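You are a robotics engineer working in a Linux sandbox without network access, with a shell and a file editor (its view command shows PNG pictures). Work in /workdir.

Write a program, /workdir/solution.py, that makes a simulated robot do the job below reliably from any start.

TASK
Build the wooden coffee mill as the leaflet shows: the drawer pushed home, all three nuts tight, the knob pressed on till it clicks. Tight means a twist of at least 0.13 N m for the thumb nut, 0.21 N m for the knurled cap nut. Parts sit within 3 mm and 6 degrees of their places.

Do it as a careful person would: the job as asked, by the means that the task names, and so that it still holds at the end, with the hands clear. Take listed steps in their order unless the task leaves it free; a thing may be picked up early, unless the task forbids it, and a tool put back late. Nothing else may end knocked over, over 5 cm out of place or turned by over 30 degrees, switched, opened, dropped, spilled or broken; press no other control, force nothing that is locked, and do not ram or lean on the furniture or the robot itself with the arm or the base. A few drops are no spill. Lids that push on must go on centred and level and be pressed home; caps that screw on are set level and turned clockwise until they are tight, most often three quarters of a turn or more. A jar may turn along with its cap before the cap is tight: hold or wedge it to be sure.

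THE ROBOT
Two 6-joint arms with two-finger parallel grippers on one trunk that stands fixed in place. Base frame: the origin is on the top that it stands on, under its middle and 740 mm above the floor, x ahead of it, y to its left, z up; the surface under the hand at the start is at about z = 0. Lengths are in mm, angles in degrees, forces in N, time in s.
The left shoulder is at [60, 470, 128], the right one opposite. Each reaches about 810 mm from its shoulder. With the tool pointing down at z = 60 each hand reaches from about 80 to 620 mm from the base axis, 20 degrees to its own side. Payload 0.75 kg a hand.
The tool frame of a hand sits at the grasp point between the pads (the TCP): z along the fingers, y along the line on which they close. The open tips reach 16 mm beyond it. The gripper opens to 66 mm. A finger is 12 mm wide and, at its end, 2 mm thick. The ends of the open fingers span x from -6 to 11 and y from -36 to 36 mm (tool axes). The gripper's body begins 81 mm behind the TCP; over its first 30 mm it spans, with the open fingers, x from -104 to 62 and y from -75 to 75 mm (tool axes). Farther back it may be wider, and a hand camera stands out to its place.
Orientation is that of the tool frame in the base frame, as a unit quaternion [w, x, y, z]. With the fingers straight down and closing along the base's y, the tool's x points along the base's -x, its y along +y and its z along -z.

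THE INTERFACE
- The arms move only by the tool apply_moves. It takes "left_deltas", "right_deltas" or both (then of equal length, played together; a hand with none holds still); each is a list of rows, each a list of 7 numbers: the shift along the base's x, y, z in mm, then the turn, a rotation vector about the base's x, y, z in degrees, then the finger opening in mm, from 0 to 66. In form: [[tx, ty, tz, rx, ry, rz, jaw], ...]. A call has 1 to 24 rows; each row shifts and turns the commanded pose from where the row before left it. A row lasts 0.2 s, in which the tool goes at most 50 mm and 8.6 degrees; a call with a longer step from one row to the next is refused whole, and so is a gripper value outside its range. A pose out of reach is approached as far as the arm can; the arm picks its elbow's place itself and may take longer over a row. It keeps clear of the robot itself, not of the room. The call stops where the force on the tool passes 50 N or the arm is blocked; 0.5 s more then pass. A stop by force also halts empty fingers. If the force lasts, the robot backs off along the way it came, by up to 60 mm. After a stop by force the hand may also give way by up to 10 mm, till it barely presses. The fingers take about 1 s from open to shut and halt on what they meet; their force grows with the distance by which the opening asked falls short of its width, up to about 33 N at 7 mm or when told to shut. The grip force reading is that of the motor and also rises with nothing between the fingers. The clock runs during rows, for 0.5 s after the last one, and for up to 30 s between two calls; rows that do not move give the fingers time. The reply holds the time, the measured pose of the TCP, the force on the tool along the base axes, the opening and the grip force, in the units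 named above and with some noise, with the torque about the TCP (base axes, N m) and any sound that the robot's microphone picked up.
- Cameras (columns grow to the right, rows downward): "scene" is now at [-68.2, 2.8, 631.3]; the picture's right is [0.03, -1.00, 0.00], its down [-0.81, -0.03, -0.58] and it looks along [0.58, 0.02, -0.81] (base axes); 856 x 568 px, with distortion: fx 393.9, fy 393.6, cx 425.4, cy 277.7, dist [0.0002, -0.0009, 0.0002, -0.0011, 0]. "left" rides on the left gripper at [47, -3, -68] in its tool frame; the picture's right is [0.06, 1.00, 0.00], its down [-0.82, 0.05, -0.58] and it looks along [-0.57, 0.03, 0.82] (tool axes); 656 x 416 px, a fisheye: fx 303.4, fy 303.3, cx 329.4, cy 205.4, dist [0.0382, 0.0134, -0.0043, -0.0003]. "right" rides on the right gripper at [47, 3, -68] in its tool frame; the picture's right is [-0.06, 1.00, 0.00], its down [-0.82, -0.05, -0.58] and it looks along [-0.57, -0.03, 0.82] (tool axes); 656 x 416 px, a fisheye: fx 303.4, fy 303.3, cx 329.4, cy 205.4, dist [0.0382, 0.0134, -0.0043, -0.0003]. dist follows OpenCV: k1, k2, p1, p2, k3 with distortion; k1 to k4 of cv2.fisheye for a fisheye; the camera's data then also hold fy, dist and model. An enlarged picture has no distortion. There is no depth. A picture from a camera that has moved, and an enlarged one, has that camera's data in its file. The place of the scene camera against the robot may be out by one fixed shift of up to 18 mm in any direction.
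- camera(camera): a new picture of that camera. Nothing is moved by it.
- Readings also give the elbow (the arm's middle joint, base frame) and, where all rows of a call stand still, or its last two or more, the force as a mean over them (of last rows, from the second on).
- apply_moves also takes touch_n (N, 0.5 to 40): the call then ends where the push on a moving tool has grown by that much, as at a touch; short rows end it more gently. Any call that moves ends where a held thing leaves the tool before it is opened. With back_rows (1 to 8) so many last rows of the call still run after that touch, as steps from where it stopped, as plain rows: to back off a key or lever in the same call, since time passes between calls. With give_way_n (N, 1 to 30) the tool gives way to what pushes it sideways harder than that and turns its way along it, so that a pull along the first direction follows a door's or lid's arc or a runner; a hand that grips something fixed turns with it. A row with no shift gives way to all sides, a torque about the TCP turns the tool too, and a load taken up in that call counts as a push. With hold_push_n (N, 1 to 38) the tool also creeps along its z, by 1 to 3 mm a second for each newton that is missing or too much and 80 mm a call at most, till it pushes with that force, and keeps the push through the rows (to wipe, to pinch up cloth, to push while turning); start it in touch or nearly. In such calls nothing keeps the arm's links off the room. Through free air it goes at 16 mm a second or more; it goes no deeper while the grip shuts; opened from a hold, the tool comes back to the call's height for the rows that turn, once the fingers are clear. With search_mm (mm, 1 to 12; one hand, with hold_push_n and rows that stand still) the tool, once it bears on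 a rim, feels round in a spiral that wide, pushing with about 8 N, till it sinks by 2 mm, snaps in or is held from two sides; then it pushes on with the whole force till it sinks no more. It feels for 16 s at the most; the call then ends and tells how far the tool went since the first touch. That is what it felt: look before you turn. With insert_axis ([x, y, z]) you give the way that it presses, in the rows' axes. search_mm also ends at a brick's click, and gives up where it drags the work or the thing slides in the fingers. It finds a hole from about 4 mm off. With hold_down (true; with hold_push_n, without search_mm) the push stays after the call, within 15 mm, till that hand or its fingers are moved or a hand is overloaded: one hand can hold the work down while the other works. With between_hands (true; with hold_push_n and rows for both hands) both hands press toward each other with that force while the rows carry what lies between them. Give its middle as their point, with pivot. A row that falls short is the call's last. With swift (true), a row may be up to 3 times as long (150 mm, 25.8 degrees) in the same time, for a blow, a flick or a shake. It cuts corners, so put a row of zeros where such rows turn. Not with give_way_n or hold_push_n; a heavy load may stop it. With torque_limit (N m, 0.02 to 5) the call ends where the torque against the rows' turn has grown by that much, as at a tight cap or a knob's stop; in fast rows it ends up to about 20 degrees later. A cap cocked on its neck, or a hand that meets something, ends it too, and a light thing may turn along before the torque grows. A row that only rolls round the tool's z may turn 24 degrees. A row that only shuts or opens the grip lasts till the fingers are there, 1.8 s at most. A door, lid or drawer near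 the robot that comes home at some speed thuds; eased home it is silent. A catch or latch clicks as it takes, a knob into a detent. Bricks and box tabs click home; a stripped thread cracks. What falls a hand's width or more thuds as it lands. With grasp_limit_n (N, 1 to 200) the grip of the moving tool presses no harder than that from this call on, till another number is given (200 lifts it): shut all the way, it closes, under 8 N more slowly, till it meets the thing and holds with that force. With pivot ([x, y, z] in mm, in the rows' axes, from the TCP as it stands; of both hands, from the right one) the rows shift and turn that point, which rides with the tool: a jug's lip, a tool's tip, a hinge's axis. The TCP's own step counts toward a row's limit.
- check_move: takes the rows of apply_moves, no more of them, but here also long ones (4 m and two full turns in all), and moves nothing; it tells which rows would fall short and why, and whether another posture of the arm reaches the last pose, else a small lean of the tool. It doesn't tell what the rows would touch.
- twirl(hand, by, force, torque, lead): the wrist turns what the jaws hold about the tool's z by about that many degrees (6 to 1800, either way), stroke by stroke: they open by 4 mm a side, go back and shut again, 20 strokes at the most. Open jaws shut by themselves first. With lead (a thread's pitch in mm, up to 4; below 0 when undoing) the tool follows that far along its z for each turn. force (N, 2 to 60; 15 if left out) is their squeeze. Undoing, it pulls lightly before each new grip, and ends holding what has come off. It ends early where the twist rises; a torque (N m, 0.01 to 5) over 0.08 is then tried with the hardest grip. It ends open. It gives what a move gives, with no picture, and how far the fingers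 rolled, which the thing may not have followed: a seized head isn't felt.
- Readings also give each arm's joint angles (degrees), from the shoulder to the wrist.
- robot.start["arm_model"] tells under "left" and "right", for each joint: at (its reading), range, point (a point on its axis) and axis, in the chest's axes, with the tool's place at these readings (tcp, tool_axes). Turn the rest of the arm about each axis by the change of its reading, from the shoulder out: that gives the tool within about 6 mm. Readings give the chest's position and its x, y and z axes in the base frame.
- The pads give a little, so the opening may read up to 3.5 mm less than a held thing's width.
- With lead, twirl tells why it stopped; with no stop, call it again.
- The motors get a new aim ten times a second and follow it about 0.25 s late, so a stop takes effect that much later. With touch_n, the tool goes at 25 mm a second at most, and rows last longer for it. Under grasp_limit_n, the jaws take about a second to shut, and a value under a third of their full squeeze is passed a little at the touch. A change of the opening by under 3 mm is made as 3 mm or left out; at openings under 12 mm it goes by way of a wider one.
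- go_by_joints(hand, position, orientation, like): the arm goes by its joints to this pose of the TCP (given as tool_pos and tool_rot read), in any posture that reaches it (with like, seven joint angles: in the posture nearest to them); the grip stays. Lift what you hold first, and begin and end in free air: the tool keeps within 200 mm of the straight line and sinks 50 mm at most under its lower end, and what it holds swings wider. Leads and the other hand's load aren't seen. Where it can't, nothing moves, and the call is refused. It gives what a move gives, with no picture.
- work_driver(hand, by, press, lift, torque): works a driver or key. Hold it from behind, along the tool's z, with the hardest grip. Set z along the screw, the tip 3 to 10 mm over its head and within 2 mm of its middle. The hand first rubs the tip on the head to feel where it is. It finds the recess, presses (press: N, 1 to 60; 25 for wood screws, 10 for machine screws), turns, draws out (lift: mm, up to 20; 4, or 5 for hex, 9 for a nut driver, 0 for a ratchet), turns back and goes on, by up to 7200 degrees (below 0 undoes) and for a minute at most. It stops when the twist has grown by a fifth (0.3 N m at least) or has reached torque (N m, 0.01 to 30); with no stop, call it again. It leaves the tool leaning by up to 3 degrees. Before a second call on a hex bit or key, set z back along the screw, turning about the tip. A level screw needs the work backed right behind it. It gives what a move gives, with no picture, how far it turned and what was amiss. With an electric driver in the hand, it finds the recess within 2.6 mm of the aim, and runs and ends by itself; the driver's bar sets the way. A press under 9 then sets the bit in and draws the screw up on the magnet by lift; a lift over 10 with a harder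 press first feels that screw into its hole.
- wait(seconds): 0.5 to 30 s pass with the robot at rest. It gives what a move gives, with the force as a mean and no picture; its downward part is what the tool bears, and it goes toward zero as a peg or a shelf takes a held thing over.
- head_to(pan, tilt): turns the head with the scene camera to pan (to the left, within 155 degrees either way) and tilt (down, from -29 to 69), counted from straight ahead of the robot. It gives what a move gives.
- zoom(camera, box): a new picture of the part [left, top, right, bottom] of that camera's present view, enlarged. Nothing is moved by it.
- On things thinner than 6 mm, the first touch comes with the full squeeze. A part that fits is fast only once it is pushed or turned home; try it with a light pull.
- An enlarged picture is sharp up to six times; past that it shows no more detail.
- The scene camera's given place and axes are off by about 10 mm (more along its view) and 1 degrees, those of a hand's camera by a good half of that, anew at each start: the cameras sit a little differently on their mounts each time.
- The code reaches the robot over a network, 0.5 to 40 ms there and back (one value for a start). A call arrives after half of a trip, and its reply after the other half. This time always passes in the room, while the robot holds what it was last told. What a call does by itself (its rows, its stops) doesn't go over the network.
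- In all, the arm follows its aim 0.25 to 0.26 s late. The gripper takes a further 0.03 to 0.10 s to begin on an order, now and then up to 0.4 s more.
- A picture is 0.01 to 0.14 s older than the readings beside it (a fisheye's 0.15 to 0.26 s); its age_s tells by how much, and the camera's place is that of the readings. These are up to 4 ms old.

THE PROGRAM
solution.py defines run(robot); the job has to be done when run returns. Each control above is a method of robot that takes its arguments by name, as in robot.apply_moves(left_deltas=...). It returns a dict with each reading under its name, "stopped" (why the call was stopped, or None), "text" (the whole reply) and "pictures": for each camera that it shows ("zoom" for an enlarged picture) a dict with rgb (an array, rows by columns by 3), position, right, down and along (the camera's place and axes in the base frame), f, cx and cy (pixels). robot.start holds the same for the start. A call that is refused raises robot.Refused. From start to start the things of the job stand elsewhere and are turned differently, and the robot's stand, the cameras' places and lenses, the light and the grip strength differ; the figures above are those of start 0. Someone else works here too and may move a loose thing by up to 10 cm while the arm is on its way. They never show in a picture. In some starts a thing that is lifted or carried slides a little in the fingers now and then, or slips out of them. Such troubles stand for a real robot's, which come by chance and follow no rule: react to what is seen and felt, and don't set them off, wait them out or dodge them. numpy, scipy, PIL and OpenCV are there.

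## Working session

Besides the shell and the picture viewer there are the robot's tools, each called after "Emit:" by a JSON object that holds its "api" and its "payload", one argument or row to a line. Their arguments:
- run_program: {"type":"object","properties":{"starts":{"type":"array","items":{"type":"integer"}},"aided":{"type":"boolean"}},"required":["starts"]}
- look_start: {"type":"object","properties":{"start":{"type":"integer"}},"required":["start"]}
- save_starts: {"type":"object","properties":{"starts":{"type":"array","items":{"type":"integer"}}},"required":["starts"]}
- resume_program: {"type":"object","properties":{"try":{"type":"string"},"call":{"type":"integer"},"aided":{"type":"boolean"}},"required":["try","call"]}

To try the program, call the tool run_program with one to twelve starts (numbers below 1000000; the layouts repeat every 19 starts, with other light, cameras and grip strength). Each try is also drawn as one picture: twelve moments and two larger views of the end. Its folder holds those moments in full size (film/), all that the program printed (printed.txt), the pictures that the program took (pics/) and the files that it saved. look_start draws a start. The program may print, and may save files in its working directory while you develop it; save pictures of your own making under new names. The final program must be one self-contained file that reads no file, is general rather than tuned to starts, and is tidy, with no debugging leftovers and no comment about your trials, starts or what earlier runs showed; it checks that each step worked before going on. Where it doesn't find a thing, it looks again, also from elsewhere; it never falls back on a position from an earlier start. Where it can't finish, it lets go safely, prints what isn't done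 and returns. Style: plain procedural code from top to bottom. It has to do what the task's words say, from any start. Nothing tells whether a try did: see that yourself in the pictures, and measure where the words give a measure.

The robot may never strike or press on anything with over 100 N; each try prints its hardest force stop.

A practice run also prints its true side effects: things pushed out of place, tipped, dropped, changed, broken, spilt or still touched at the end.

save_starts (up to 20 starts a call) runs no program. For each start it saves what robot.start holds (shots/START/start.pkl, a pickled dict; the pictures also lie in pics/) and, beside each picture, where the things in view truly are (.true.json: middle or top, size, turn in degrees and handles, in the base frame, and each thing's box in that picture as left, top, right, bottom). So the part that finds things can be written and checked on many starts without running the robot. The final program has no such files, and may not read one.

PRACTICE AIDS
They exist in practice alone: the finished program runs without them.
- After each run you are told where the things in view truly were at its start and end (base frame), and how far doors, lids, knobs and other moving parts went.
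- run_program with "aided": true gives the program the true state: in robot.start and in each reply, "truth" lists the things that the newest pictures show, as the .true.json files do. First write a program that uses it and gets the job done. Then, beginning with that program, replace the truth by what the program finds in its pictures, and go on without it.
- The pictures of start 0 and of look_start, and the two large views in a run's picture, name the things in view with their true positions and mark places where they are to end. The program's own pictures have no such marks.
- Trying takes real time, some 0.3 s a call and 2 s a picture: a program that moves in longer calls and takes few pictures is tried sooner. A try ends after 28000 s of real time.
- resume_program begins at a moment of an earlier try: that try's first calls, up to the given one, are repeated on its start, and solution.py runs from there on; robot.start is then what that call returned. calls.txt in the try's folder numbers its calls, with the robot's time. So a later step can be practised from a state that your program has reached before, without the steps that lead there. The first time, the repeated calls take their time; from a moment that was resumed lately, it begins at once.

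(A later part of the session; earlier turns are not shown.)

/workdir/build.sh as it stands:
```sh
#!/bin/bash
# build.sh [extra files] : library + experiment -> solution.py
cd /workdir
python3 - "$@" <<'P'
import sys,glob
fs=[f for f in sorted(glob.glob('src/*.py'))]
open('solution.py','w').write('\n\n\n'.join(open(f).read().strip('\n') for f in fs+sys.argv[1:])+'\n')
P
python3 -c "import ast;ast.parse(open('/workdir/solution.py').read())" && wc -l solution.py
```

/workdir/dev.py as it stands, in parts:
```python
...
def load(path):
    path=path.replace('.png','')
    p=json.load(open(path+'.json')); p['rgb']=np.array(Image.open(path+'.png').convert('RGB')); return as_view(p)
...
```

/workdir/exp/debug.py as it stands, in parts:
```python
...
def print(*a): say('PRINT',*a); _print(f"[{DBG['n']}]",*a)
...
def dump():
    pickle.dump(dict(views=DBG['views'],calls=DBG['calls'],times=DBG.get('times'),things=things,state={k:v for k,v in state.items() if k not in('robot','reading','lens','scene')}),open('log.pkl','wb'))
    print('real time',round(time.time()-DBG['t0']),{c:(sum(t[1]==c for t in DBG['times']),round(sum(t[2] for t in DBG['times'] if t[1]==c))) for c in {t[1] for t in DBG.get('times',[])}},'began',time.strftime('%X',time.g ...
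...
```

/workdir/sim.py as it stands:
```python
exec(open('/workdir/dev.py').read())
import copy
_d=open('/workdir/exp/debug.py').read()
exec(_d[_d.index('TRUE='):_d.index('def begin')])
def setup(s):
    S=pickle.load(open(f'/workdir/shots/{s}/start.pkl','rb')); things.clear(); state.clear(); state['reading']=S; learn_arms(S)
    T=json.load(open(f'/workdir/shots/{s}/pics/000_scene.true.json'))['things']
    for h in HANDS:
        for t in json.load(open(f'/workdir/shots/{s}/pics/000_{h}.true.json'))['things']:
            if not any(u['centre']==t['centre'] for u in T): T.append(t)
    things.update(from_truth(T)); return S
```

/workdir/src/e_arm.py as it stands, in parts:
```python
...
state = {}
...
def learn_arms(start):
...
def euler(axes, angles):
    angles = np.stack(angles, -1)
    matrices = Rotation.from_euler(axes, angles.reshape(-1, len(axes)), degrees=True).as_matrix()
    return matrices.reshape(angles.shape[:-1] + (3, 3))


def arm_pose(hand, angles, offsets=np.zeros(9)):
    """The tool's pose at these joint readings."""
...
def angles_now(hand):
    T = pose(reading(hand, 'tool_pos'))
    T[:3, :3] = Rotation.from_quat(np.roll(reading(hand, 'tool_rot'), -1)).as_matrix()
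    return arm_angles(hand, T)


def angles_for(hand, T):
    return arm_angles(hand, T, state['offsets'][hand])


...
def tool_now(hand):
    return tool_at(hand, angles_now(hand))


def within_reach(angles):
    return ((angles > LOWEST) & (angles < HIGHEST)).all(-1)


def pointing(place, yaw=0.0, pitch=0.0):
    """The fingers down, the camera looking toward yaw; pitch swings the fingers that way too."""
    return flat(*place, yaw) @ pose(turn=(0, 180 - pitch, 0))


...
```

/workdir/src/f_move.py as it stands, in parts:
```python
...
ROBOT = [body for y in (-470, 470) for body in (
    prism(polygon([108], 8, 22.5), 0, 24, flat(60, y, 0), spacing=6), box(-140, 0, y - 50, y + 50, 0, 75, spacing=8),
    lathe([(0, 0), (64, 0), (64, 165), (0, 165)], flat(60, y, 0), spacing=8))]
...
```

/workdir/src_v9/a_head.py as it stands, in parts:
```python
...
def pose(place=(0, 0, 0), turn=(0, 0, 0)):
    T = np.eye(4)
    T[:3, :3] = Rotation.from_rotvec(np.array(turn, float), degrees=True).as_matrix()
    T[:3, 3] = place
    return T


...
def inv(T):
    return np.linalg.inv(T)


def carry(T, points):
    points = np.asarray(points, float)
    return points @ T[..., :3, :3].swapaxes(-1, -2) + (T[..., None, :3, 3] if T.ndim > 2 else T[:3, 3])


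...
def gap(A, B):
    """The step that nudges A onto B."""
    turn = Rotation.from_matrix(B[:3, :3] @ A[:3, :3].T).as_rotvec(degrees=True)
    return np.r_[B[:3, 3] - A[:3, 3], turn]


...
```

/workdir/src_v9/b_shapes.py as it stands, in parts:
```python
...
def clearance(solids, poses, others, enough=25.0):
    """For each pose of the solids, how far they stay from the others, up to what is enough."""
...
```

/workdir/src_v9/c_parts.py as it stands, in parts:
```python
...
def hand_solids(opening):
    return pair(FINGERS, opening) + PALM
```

```bash
cd /workdir && cat > exp/e33.py <<'E'
def run(robot):
    state.update(robot=robot, reading=robot.start, head=np.eye(4), clicked=False, done=[], tried={})
    learn_arms(robot.start)
    rng=np.random.default_rng(0); out=[]; t0=time.time(); hand='right'; now=tool_now(hand)
    while len(out)<900 and time.time()-t0<420:
        T=pointing((rng.uniform(-260,200),rng.uniform(-200,60),rng.uniform(15,260)),rng.uniform(0,360),rng.choice([0,0,15,30,-30,45]))
        q=angles_for(hand,T)
        if not within_reach(q): continue
        room=clearance(hand_solids(66),T[None],ROBOT,100.)[0]
        if not 0<room<90: continue
        q1=q.copy(); q1[0]=q[0]-45 if T[0,3]>-40 else q[0]
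        A=pose((0,-130,0))@T
        if not within_reach(angles_for(hand,A)): continue
        qs=np.linspace(angles_now(hand),angles_for(hand,pointing((260,-400,200))),3).tolist()+np.linspace(angles_for(hand,pointing((260,-400,200))),angles_for(hand,A),7)[1:].tolist()
        P=list(arm_pose(hand,np.array(qs)))+[T]
        rows=[[*map(float,gap(a,b)),66.] for a,b in zip(P,P[1:])]
        try: r=robot.check_move(right_deltas=rows)['text']
        except robot.Refused as e: r='REFUSED '+str(e)
        out.append((T,q,room,r))
    pickle.dump(out,open('body.pkl','wb')); print(len(out),sum('body' in o[3] for o in out))
    for o in [o for o in out if 'body' in o[3]][:2]+[o for o in out if 'body' not in o[3]][:2]: print(o[3][:400])
E
./build.sh exp/debug.py exp/e33.py
```

```text
2466 solution.py
```

Emit:
{"api": "run_program", "payload": {
  "starts": [14],
  "aided": true
}}

```text
start 14: the program ran to its end; ended at 21 s after 900 calls; force stops 0; side effects: none; picture: runs/033_start14/film.png
truly, at the start (base frame, mm): mill case middle [214.0, 66.0, 72.0], turned -75.0 degrees; burr shaft middle [98.0, -50.0, 49.0], turned 147.0 degrees; ring burr middle [118.0, 252.0, 3.0], turned -175.0 degrees; mill hopper middle [257.0, 430.0, 19.0], turned 29.0 degrees; bearing bridge middle [3.0, 295.0, -1.0], turned -108.0 degrees; nylon collar middle [194.0, -265.0, 0.0], turned -140.0 degrees; notched wheel middle [225.0, -68.0, -2.0], turned 125.0 degrees; mill crank middle [308.0, -78.0, 6.0], turned 123.0 degrees; mill drawer middle [70.0, -158.0, 14.0], turned -102.0 degrees; thumb nut middle [163.0, 184.0, 0.0], turned -161.0 degrees; thumb nut middle [210.0, 268.0, 0.0], turned 146.0 degrees; knurled cap nut middle [344.0, -230.0, 3.0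], turned 150.0 degrees; crank knob middle [102.0, 168.0, 8.0], turned 176.0 degrees; shaft block middle [285.0, 201.0, 2.0], turned -79.0 degrees; leaflet middle [522.0, 135.0, 126.0], turned -73.0 degrees
truly, at the end (base frame, mm): mill case middle [214.0, 66.0, 72.0], turned -75.0 degrees; burr shaft middle [98.0, -50.0, 49.0], turned 147.0 degrees; ring burr middle [118.0, 252.0, 3.0], turned -175.0 degrees; mill hopper middle [257.0, 430.0, 19.0], turned 29.0 degrees; bearing bridge middle [3.0, 295.0, -1.0], turned -108.0 degrees; nylon collar middle [194.0, -265.0, 0.0], turned -140.0 degrees; notched wheel middle [225.0, -68.0, -2.0], turned 125.0 degrees; mill crank middle [308.0, -78.0, 6.0], turned 123.0 degrees; mill drawer middle [70.0, -158.0, 14.0], turned -102.0 degrees; thumb nut middle [163.0, 184.0, 0.0], turned -161.0 degrees; thumb nut middle [210.0, 268.0, 0.0], turned 146.0 degrees; knurled cap nut middle [344.0, -230.0, 3.0], turned 150.0 degrees; crank knob middle [102.0, 168.0, 8.0], turned 176.0 degrees; shaft block middle [285.0, 201.0, 2.0], turned -79.0 degrees; leaflet middle [522.0, 135.0, 126.0], turned -73.0 degrees
[0] 900 60
[0] right hand would fall short: row 7, 8, 9 (row 7: the arm would meet the robot's body; short by 96.0 mm and 14.0 degrees; another posture of the arm reaches the last pose)
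[0] right hand would fall short: row 7, 8, 9 (row 7: the arm would meet the robot's body; short by 97.0 mm and 17.0 degrees; another posture of the arm reaches the last pose)
[0] every row is in reach
[0] every row is in reach
```

```bash
cd /workdir && cat > t.py <<'E'
exec(open('sim.py').read())
import re
setup(1007)
O=pickle.load(open('runs/033_start14/body.pkl','rb'))
for T,q,room,r in O:
    if 'body' in r: 
        W=carry(T,(0,0,-state['links'][2]))
        print(T[:3,3].round(),'wrist',W.round(),'q',q.round(),'room %.0f'%room,re.sub('.*short: |the arm would meet the robot.s body|; another.*','',r))
print(state['links'],set(re.sub(r'[\d.]+','',o[3])[:90] for o in O if 'body' not in o[3]))
E
python3 t.py | cut -c1-170 | head -70
```

```text
[-230.   19.   31.] wrist [-230.   19.  231.] q [121.  62.  35.  -0.  83.  -3.] room 70 row 7, 8, 9 (row 7: ; short by 96.0 mm and 14.0 degrees
[-231.  -11.   37.] wrist [-190.  -43.  230.] q [120.  45.  67.   7.  54. -25.] room 37 row 7, 8, 9 (row 7: ; short by 97.0 mm and 17.0 degrees
[-134.   44.   21.] wrist [-190.  -86.  162.] q [123.  46.  81. -61.  43.  99.] room 27 row 8, 9 (row 8: ; short by 158.0 mm and 21.0 degrees
[-203.   20.   78.] wrist [-203.   20.  278.] q [118.  57.  36.  -0.  87.  29.] room 30 row 7, 8, 9 (row 7: ; short by 37.0 mm and 4.0 degrees
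[  93. -179.   41.] wrist [ 155. -258.  214.] q [ 66.   5. 132.  46.  38.  82.] room 83 row 8 (row 8: ; short by 35.0 mm and 12.0 degrees
[-195.    8.   75.] wrist [-195.    8.  275.] q [118.  53.  44.  -0.  83.  96.] room 3 row 7, 8 (row 7: ; short by 40.0 mm and 1.0 degrees
[-197.    7.   52.] wrist [-197.    7.  252.] q [118.  54.  47.   0.  79.  -4.] room 31 row 7, 8, 9 (row 7: ; short by 74.0 mm and 12.0 degrees
[-150.   53.   35.] wrist [-150.   53.  235.] q [112.  61.  37.  -0.  82.  61.] room 10 row 7, 8, 9 (row 7: ; short by 54.0 mm and 4.0 degrees
[-144.   58.   24.] wrist [-144.   58.  224.] q [111.  62.  37.  -0.  81.  70.] room 7 row 7, 8, 9 (row 7: ; short by 57.0 mm and 3.0 degrees
[-246.  -18.   41.] wrist [-246.  -18.  241.] q [124.  56.  46.  -0.  79. 107.] room 48 row 7, 8 (row 7: ; short by 91.0 mm and 2.0 degrees
[ 136. -197.   63.] wrist [  -3. -175.  204.] q [102.  18. 118. -44.  71. 137.] room 71 row 8 (row 8: ; short by 12.0 mm and 8.0 degrees
[-146.   36.   17.] wrist [-197.   42.  210.] q [117.  65.  34. -12.  89. 125.] room 4 row 7, 8, 9 (row 7: ; short by 48.0 mm and 1.0 degrees
[-181.   19.  125.] wrist [-274.  -17.  298.] q [126.  59.  28. -29. 100. -78.] room 60 row 7, 8, 9 (row 7: ; short by 123.0 mm and 32.0 degrees
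[ -14. -183.   27.] wrist [  37. -171.  220.] q [  94.   15.  118.   19.   51. -111.] room 49 row 8 (row 8: ; short by 24.0 mm and 14.0 degrees
[-206.    3.  143.] wrist [-206.    3.  343.] q [119.  53.  31.   0.  96. -99.] room 10 row 7 (row 7: ; short by 25.0 mm and 7.0 degrees
[ 10. -57. 215.] wrist [ 36. -12. 408.] q [  93.   31.   55.    8.  106. -145.] room 8 row 9 (row 9: ; short by 6.0 mm and 0.0 degrees
[-195.   41.   31.] wrist [-176.  -57.  204.] q [ 120.   44.   75.  -17.   34. -149.] room 38 row 7, 8, 9 (row 7: ; short by 74.0 mm and 25.0 degrees
[-192.   51.   32.] wrist [-192.   51.  232.] q [116.  66.  28.  -0.  86.  71.] room 41 row 7, 8, 9 (row 7: ; short by 94.0 mm and 5.0 degrees
[-174.    4.   84.] wrist [-224.   15.  277.] q [120.  59.  33. -11.  98. 132.] room 4 row 7, 8, 9 (row 7: ; short by 37.0 mm and 2.0 degrees
[-184.   26.   58.] wrist [-269.  -27.  231.] q [127.  58.  44. -30.  82. -80.] room 86 row 6, 7, 8, 9 (row 6: ; short by 8.0 mm and 2.0 degrees
[-145.   51.  176.] wrist [-258.  -34.  318.] q [126.  51.  39. -45.  89.  89.] room 11 row 7, 8 (row 7: ; short by 26.0 mm and 3.0 degrees
[ -11. -192.   23.] wrist [  82. -229.  196.] q [  85.   10.  131.   48.   40. -111.] room 77 row 7, 8, 9 (row 7: ; short by 3.0 mm and 1.0 degrees
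[83. 45. 23.] wrist [ 83.  45. 223.] q [87. 50. 60. -0. 70. 60.] room 4 row 9 (row 9: ; short by 101.0 mm and 0.0 degrees
[-128.   58.   19.] wrist [-128.   58.  219.] q [110.  61.  41.   0.  79. -10.] room 3 row 7, 8, 9 (row 7: ; short by 27.0 mm and 4.0 degrees
[-224.   21.   37.] wrist [-224.   21.  237.] q [120.  62.  35.  -0.  83.  65.] room 63 row 7, 8, 9 (row 7: ; short by 108.0 mm and 7.0 degrees
[ 72. -50.  43.] wrist [203.   1. 185.] q [  73.   49.   70.   34.   92. -136.] room 2 row 9 (row 9: ; short by 7.0 mm and 0.0 degrees; no clear posture reaches the last 
[  41. -137.   24.] wrist [  92. -222.  197.] q [ 83.  11. 129.  51.  24.  97.] room 64 row 8, 9 (row 8: ; short by 29.0 mm and 9.0 degrees
[  38. -147.   25.] wrist [ -41. -208.  198.] q [111.  16. 123. -46.  42. 108.] room 41 row 8 (row 8: ; short by 7.0 mm and 2.0 degrees
[  -9. -167.   51.] wrist [  83. -205.  224.] q [ 85.   9. 124.  42.  45.  77.] room 63 row 8 (row 8: ; short by 15.0 mm and 3.0 degrees
[  45. -178.   66.] wrist [ -36. -236.  239.] q [112.   4. 126. -40.  50. -77.] room 82 row 8 (row 8: ; short by 21.0 mm and 20.0 degrees
[ 106. -186.   39.] wrist [   8. -208.  213.] q [101.  11. 125. -40.  51. 116.] room 75 row 8 (row 8: ; short by 28.0 mm and 8.0 degrees
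[-184.   40.   47.] wrist [-184.   40.  247.] q [ 116.   61.   35.    0.   84. -157.] room 27 row 7, 8, 9 (row 7: ; short by 77.0 mm and 27.0 degrees
[-209.  -81.   77.] wrist [-227.   17.  250.] q [121.  61.  35.  11. 113.  22.] room 55 row 7, 8, 9 (row 7: ; short by 66.0 mm and 10.0 degrees
[-235.   -4.   90.] wrist [-193.  -34.  283.] q [120.  44.  59.   7.  64. -26.] room 20 row 7, 8, 9 (row 7: ; short by 86.0 mm and 15.0 degrees
[-208.   26.   21.] wrist [-275.  -48.  194.] q [128.  57.  53. -32.  68.  92.] room 85 row 7, 8, 9 (row 7: ; short by 108.0 mm and 9.0 degrees
[-220.  -17.   17.] wrist [-158.   61.  190.] q [ 112.   66.   35.   26.   94. -121.] room 35 row 7, 8, 9 (row 7: ; short by 77.0 mm and 22.0 degrees
[ 40.  54. 114.] wrist [117. -10. 287.] q [ 83.  35.  72.  29.  59. -70.] room 12 row 9 (row 9: ; short by 50.0 mm and 0.0 degrees
[70. 54. 79.] wrist [ 70.  54. 279.] q [89. 48. 52. -0. 80. 16.] room 14 row 9 (row 9: ; short by 79.0 mm and 0.0 degrees
[-227.   23.   64.] wrist [-227.   23.  264.] q [120.  62.  29.   0.  89.  -6.] room 58 row 7, 8, 9 (row 7: ; short by 88.0 mm and 13.0 degrees
[ -11. -195.   46.] wrist [ -11. -195.  246.] q [ 104.    9.  119.    0.   52. -106.] room 75 row 8 (row 8: ; short by 28.0 mm and 18.0 degrees
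[-169.   45.   71.] wrist [-173.  -55.  244.] q [119.  41.  72. -23.  43.  45.] room 8 row 8, 9 (row 8: ; short by 149.0 mm and 18.0 degrees
[-210.   51.  204.] wrist [-238.  -45.  377.] q [ 125.   47.   36.  -23.   79. -128.] room 15 row 7, 8, 9 (row 7: ; short by 55.0 mm and 16.0 degrees
[-227.   15.   83.] wrist [-227.  -37.  276.] q [124.  47.  54.  -9.  66.  36.] room 56 row 7, 8, 9 (row 7: ; short by 50.0 mm and 5.0 degrees
[-216.   18.   76.] wrist [-216.   18.  276.] q [120.  59.  33.  -0.  88.  97.] room 21 row 7, 8, 9 (row 7: ; short by 83.0 mm and 2.0 degrees
[ 54.  55. 148.] wrist [  2.  53. 341.] q [ 96.  48.  41. -15.  93.  94.] room 16 row 9 (row 9: ; short by 76.0 mm and 0.0 degrees
[  97. -183.   24.] wrist [  51. -158.  217.] q [ 92.  17. 115. -16.  56. 130.] room 71 row 8 (row 8: ; short by 4.0 mm and 0.0 degrees
[-217.   30.   62.] wrist [-217.   30.  262.] q [119.  63.  29.   0.  89. -28.] room 50 row 7, 8, 9 (row 7: ; short by 100.0 mm and 18.0 degrees
[-191.   17.   84.] wrist [-191.   17.  283.] q [117.  54.  40.  -0.  86.  37.] room 16 row 7, 8, 9 (row 7: ; short by 19.0 mm and 2.0 degrees
[ -70. -142.   34.] wrist [ -77. -242.  207.] q [ 121.   12.  125.  -45.   24. -107.] room 79 row 8 (row 8: ; short by 38.0 mm and 20.0 degrees
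[-206.   14.   21.] wrist [-206.   14.  221.] q [ 119.   58.   45.    0.   77. -149.] room 50 row 7, 8, 9 (row 7: ; short by 92.0 mm and 30.0 degrees
[ 161. -195.   44.] wrist [ 145. -294.  217.] q [ 64.  -2. 138.  30.  17. 136.] room 51 row 8, 9 (row 8: ; short by 5.0 mm and 4.0 degrees
[-223.   -1.   61.] wrist [-146.   63.  234.] q [ 111.   63.   33.   28.   94. -109.] room 16 row 7, 8, 9 (row 7: ; short by 59.0 mm and 16.0 degrees
[  51. -182.   43.] wrist [   0. -191.  236.] q [102.  10. 120. -19.  52. 104.] room 71 row 8 (row 8: ; short by 27.0 mm and 3.0 degrees
[-157.   22.   16.] wrist [-157.   22.  216.] q [114.  55.  52.  -0.  73.  69.] room 9 row 8, 9 (row 8: ; short by 100.0 mm and 6.0 degrees
[-186.   -0.   64.] wrist [-186.   -0.  264.] q [118.  50.  51.   0.  79. -36.] room 16 row 7, 8, 9 (row 7: ; short by 85.0 mm and 18.0 degrees
[-215.  -22.  151.] wrist [-215.  -22.  351.] q [122.  48.  39.   0.  93. -33.] room 18 row 7, 8, 9 (row 7: ; short by 78.0 mm and 16.0 degrees
[  6.  54. 161.] wrist [140.   7. 302.] q [ 81.  39.  64.  46.  74. -92.] room 5 row 9 (row 9: ; short by 47.0 mm and 0.0 degrees
[-171.  -29.   45.] wrist [-171.  -29.  244.] q [118.  45.  65.  -0.  70.  10.] room 14 row 7, 8, 9 (row 7: ; short by 38.0 mm and 6.0 degrees
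[-257.  -72.  119.] wrist [-257.  -72.  319.] q [129.  44.  52.   0.  84. -32.] room 83 row 7 (row 7: ; short by 109.0 mm and 22.0 degrees
[ 25.  47. 123.] wrist [118.  10. 296.] q [83. 39. 65. 31. 71. 96.] room 4 row 9 (row 9: ; short by 42.0 mm and 0.0 degrees; no clear posture reaches the last pose from h
(305.85213747822655, 300.007249912398, 199.82827627740775) {'every row is in reach'}
```

```bash
cd /workdir && cat > t.py <<'E'
exec(open('sim.py').read())
import re
setup(1007+14)
O=pickle.load(open('runs/033_start14/body.pkl','rb')); hand='right'
P=pose((0, 0, 40), (0, -19, 0)); R=[]
def dist(q):
    e=state['shoulder'][hand]+state['links'][0]*euler('ZY',(q[0],q[1]))[:,2]; w=e+300*euler('ZY',(q[0],q[1]+q[2]))[:,2]
    p=carry(inv(P),np.linspace(e,w,31)); d=np.hypot(p[:,0],p[:,1]); return d.min(),d.argmin()
for T,q,room,r in O:
    A=pose((0,-130,0))@T
    d=min(dist(angles_for(hand,pose((0,-y,0))@T)) for y in range(0,131,10))
    if d[0]<100: R.append((round(d[0]),int(d[1]),round(room),'B' if 'body' in r else '.'))
print(sorted(R)[20:110])
E
python3 t.py | sed 's/np.int64//g;s/, /,/g;s/'"'"'//g'
```

```text
[(85,30,21,.),(87,24,8,.),(87,30,3,.),(88,30,4,.),(88,30,5,.),(89,25,16,B),(89,30,4,.),(89,30,15,.),(90,30,3,.),(90,30,17,.),(91,24,3,B),(91,30,2,.),(91,30,6,.),(91,30,14,.),(92,23,30,B),(92,30,6,.),(92,30,10,.),(93,24,20,.),(93,30,13,.),(94,28,11,.),(94,29,8,.),(94,30,4,.),(94,30,7,.),(95,30,5,.),(95,30,7,.),(95,30,10,.),(95,30,18,.),(96,20,4,B),(96,30,9,.),(96,30,11,.),(97,27,14,B),(97,27,16,.),(97,30,11,.),(97,30,15,.),(97,30,17,.),(98,24,31,B),(98,30,14,.),(99,26,21,.),(99,30,6,.),(99,30,14,.),(100,27,18,B),(100,30,11,.),(100,30,11,.),(100,30,17,.)]
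```

```bash
cd /workdir && cat >> t.py <<'E'
print(sorted(R)[:20])
R=[]
for T,q,room,r in O:
    if 'row 7' in r or 'row 6' in r:
        A=pose((0,-130,0))@T; qa=angles_for(hand,A); print(A[:3,3].round(),qa.round(),round(dist(qa)[0]),clearance(hand_solids(66),A[None],ROBOT,200.).round())
E
python3 t.py | sed 's/np.int64//g;s/, /,/g;s/'"'"'//g' | tail -n +2 | head -24
```

```text
[(36,22,3,B),(45,20,4,.),(46,21,16,B),(48,22,7,B),(51,22,10,B),(53,23,6,.),(65,20,35,B),(71,24,9,B),(75,30,2,.),(77,30,4,.),(78,22,27,B),(80,30,4,.),(81,25,15,.),(82,24,16,B),(83,30,6,.),(84,30,3,.),(84,30,5,.),(85,20,41,B),(85,25,10,B),(85,28,2,.)]
[-230. -111.   31.] [129.  39.  77.  -0.  63.   5.] 189 [106.]
[-231. -141.   37.] [130.  28.  97.   5.  41. -15.] 209 [120.]
[-203. -110.   78.] [126.  33.  78.  -0.  69.  37.] 158 [70.]
[-195. -122.   75.] [126.  31.  82.  -0.  67. 104.] 163 [38.]
[-197. -123.   52.] [127.  32.  84.  -0.  63.   4.] 171 [81.]
[-150.  -77.   35.] [118.  36.  82.  -0.  62.  67.] 109 [-12.]
[-144.  -72.   24.] [117.  37.  82.  -0.  61.  76.] 105 [-12.]
[-246. -148.   41.] [134.  35.  82.  -0.  63. 116.] 222 [99.]
[-146.  -94.   17.] [124.  41.  79. -12.  70. 136.] 157 [49.]
[-181. -111.  125.] [136.  35.  71. -27.  88. -61.] 226 [102.]
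[-206. -127.  143.] [128.  27.  74.   0.  79. -91.] 159 [77.]
[-195.  -89.   31.] [ 130.   28.  103.  -33.   26. -124.] 218 [92.]
[-192.  -79.   32.] [123.  40.  76.  -0.  64.  78.] 142 [19.]
[-174. -126.   84.] [129.  35.  76.  -9.  82. 143.] 177 [76.]
[-184. -104.   58.] [136.  38.  80. -30.  73. -64.] 243 [120.]
[-145.  -79.  176.] [136.  30.  75. -44.  86. 107.] 225 [42.]
[ -11. -322.   23.] [  79.  -16.  155.   45.   44. -113.] 381 [-23.]
[-128.  -72.   19.] [115.  37.  84.  -0.  59.  -4.] 95 [7.]
[-224. -109.   37.] [128.  38.  78.  -0.  64.  73.] 183 [60.]
[-184.  -90.   47.] [ 123.   36.   79.    0.   65. -150.] 139 [49.]
[-209. -211.   77.] [129.  37.  77.  14.  93.  26.] 184 [96.]
[-235. -134.   90.] [130.  24.  91.   5.  51. -16.] 194 [104.]
[-208. -104.   21.] [139.  40.  84. -35.  61. 110.] 266 [111.]
```

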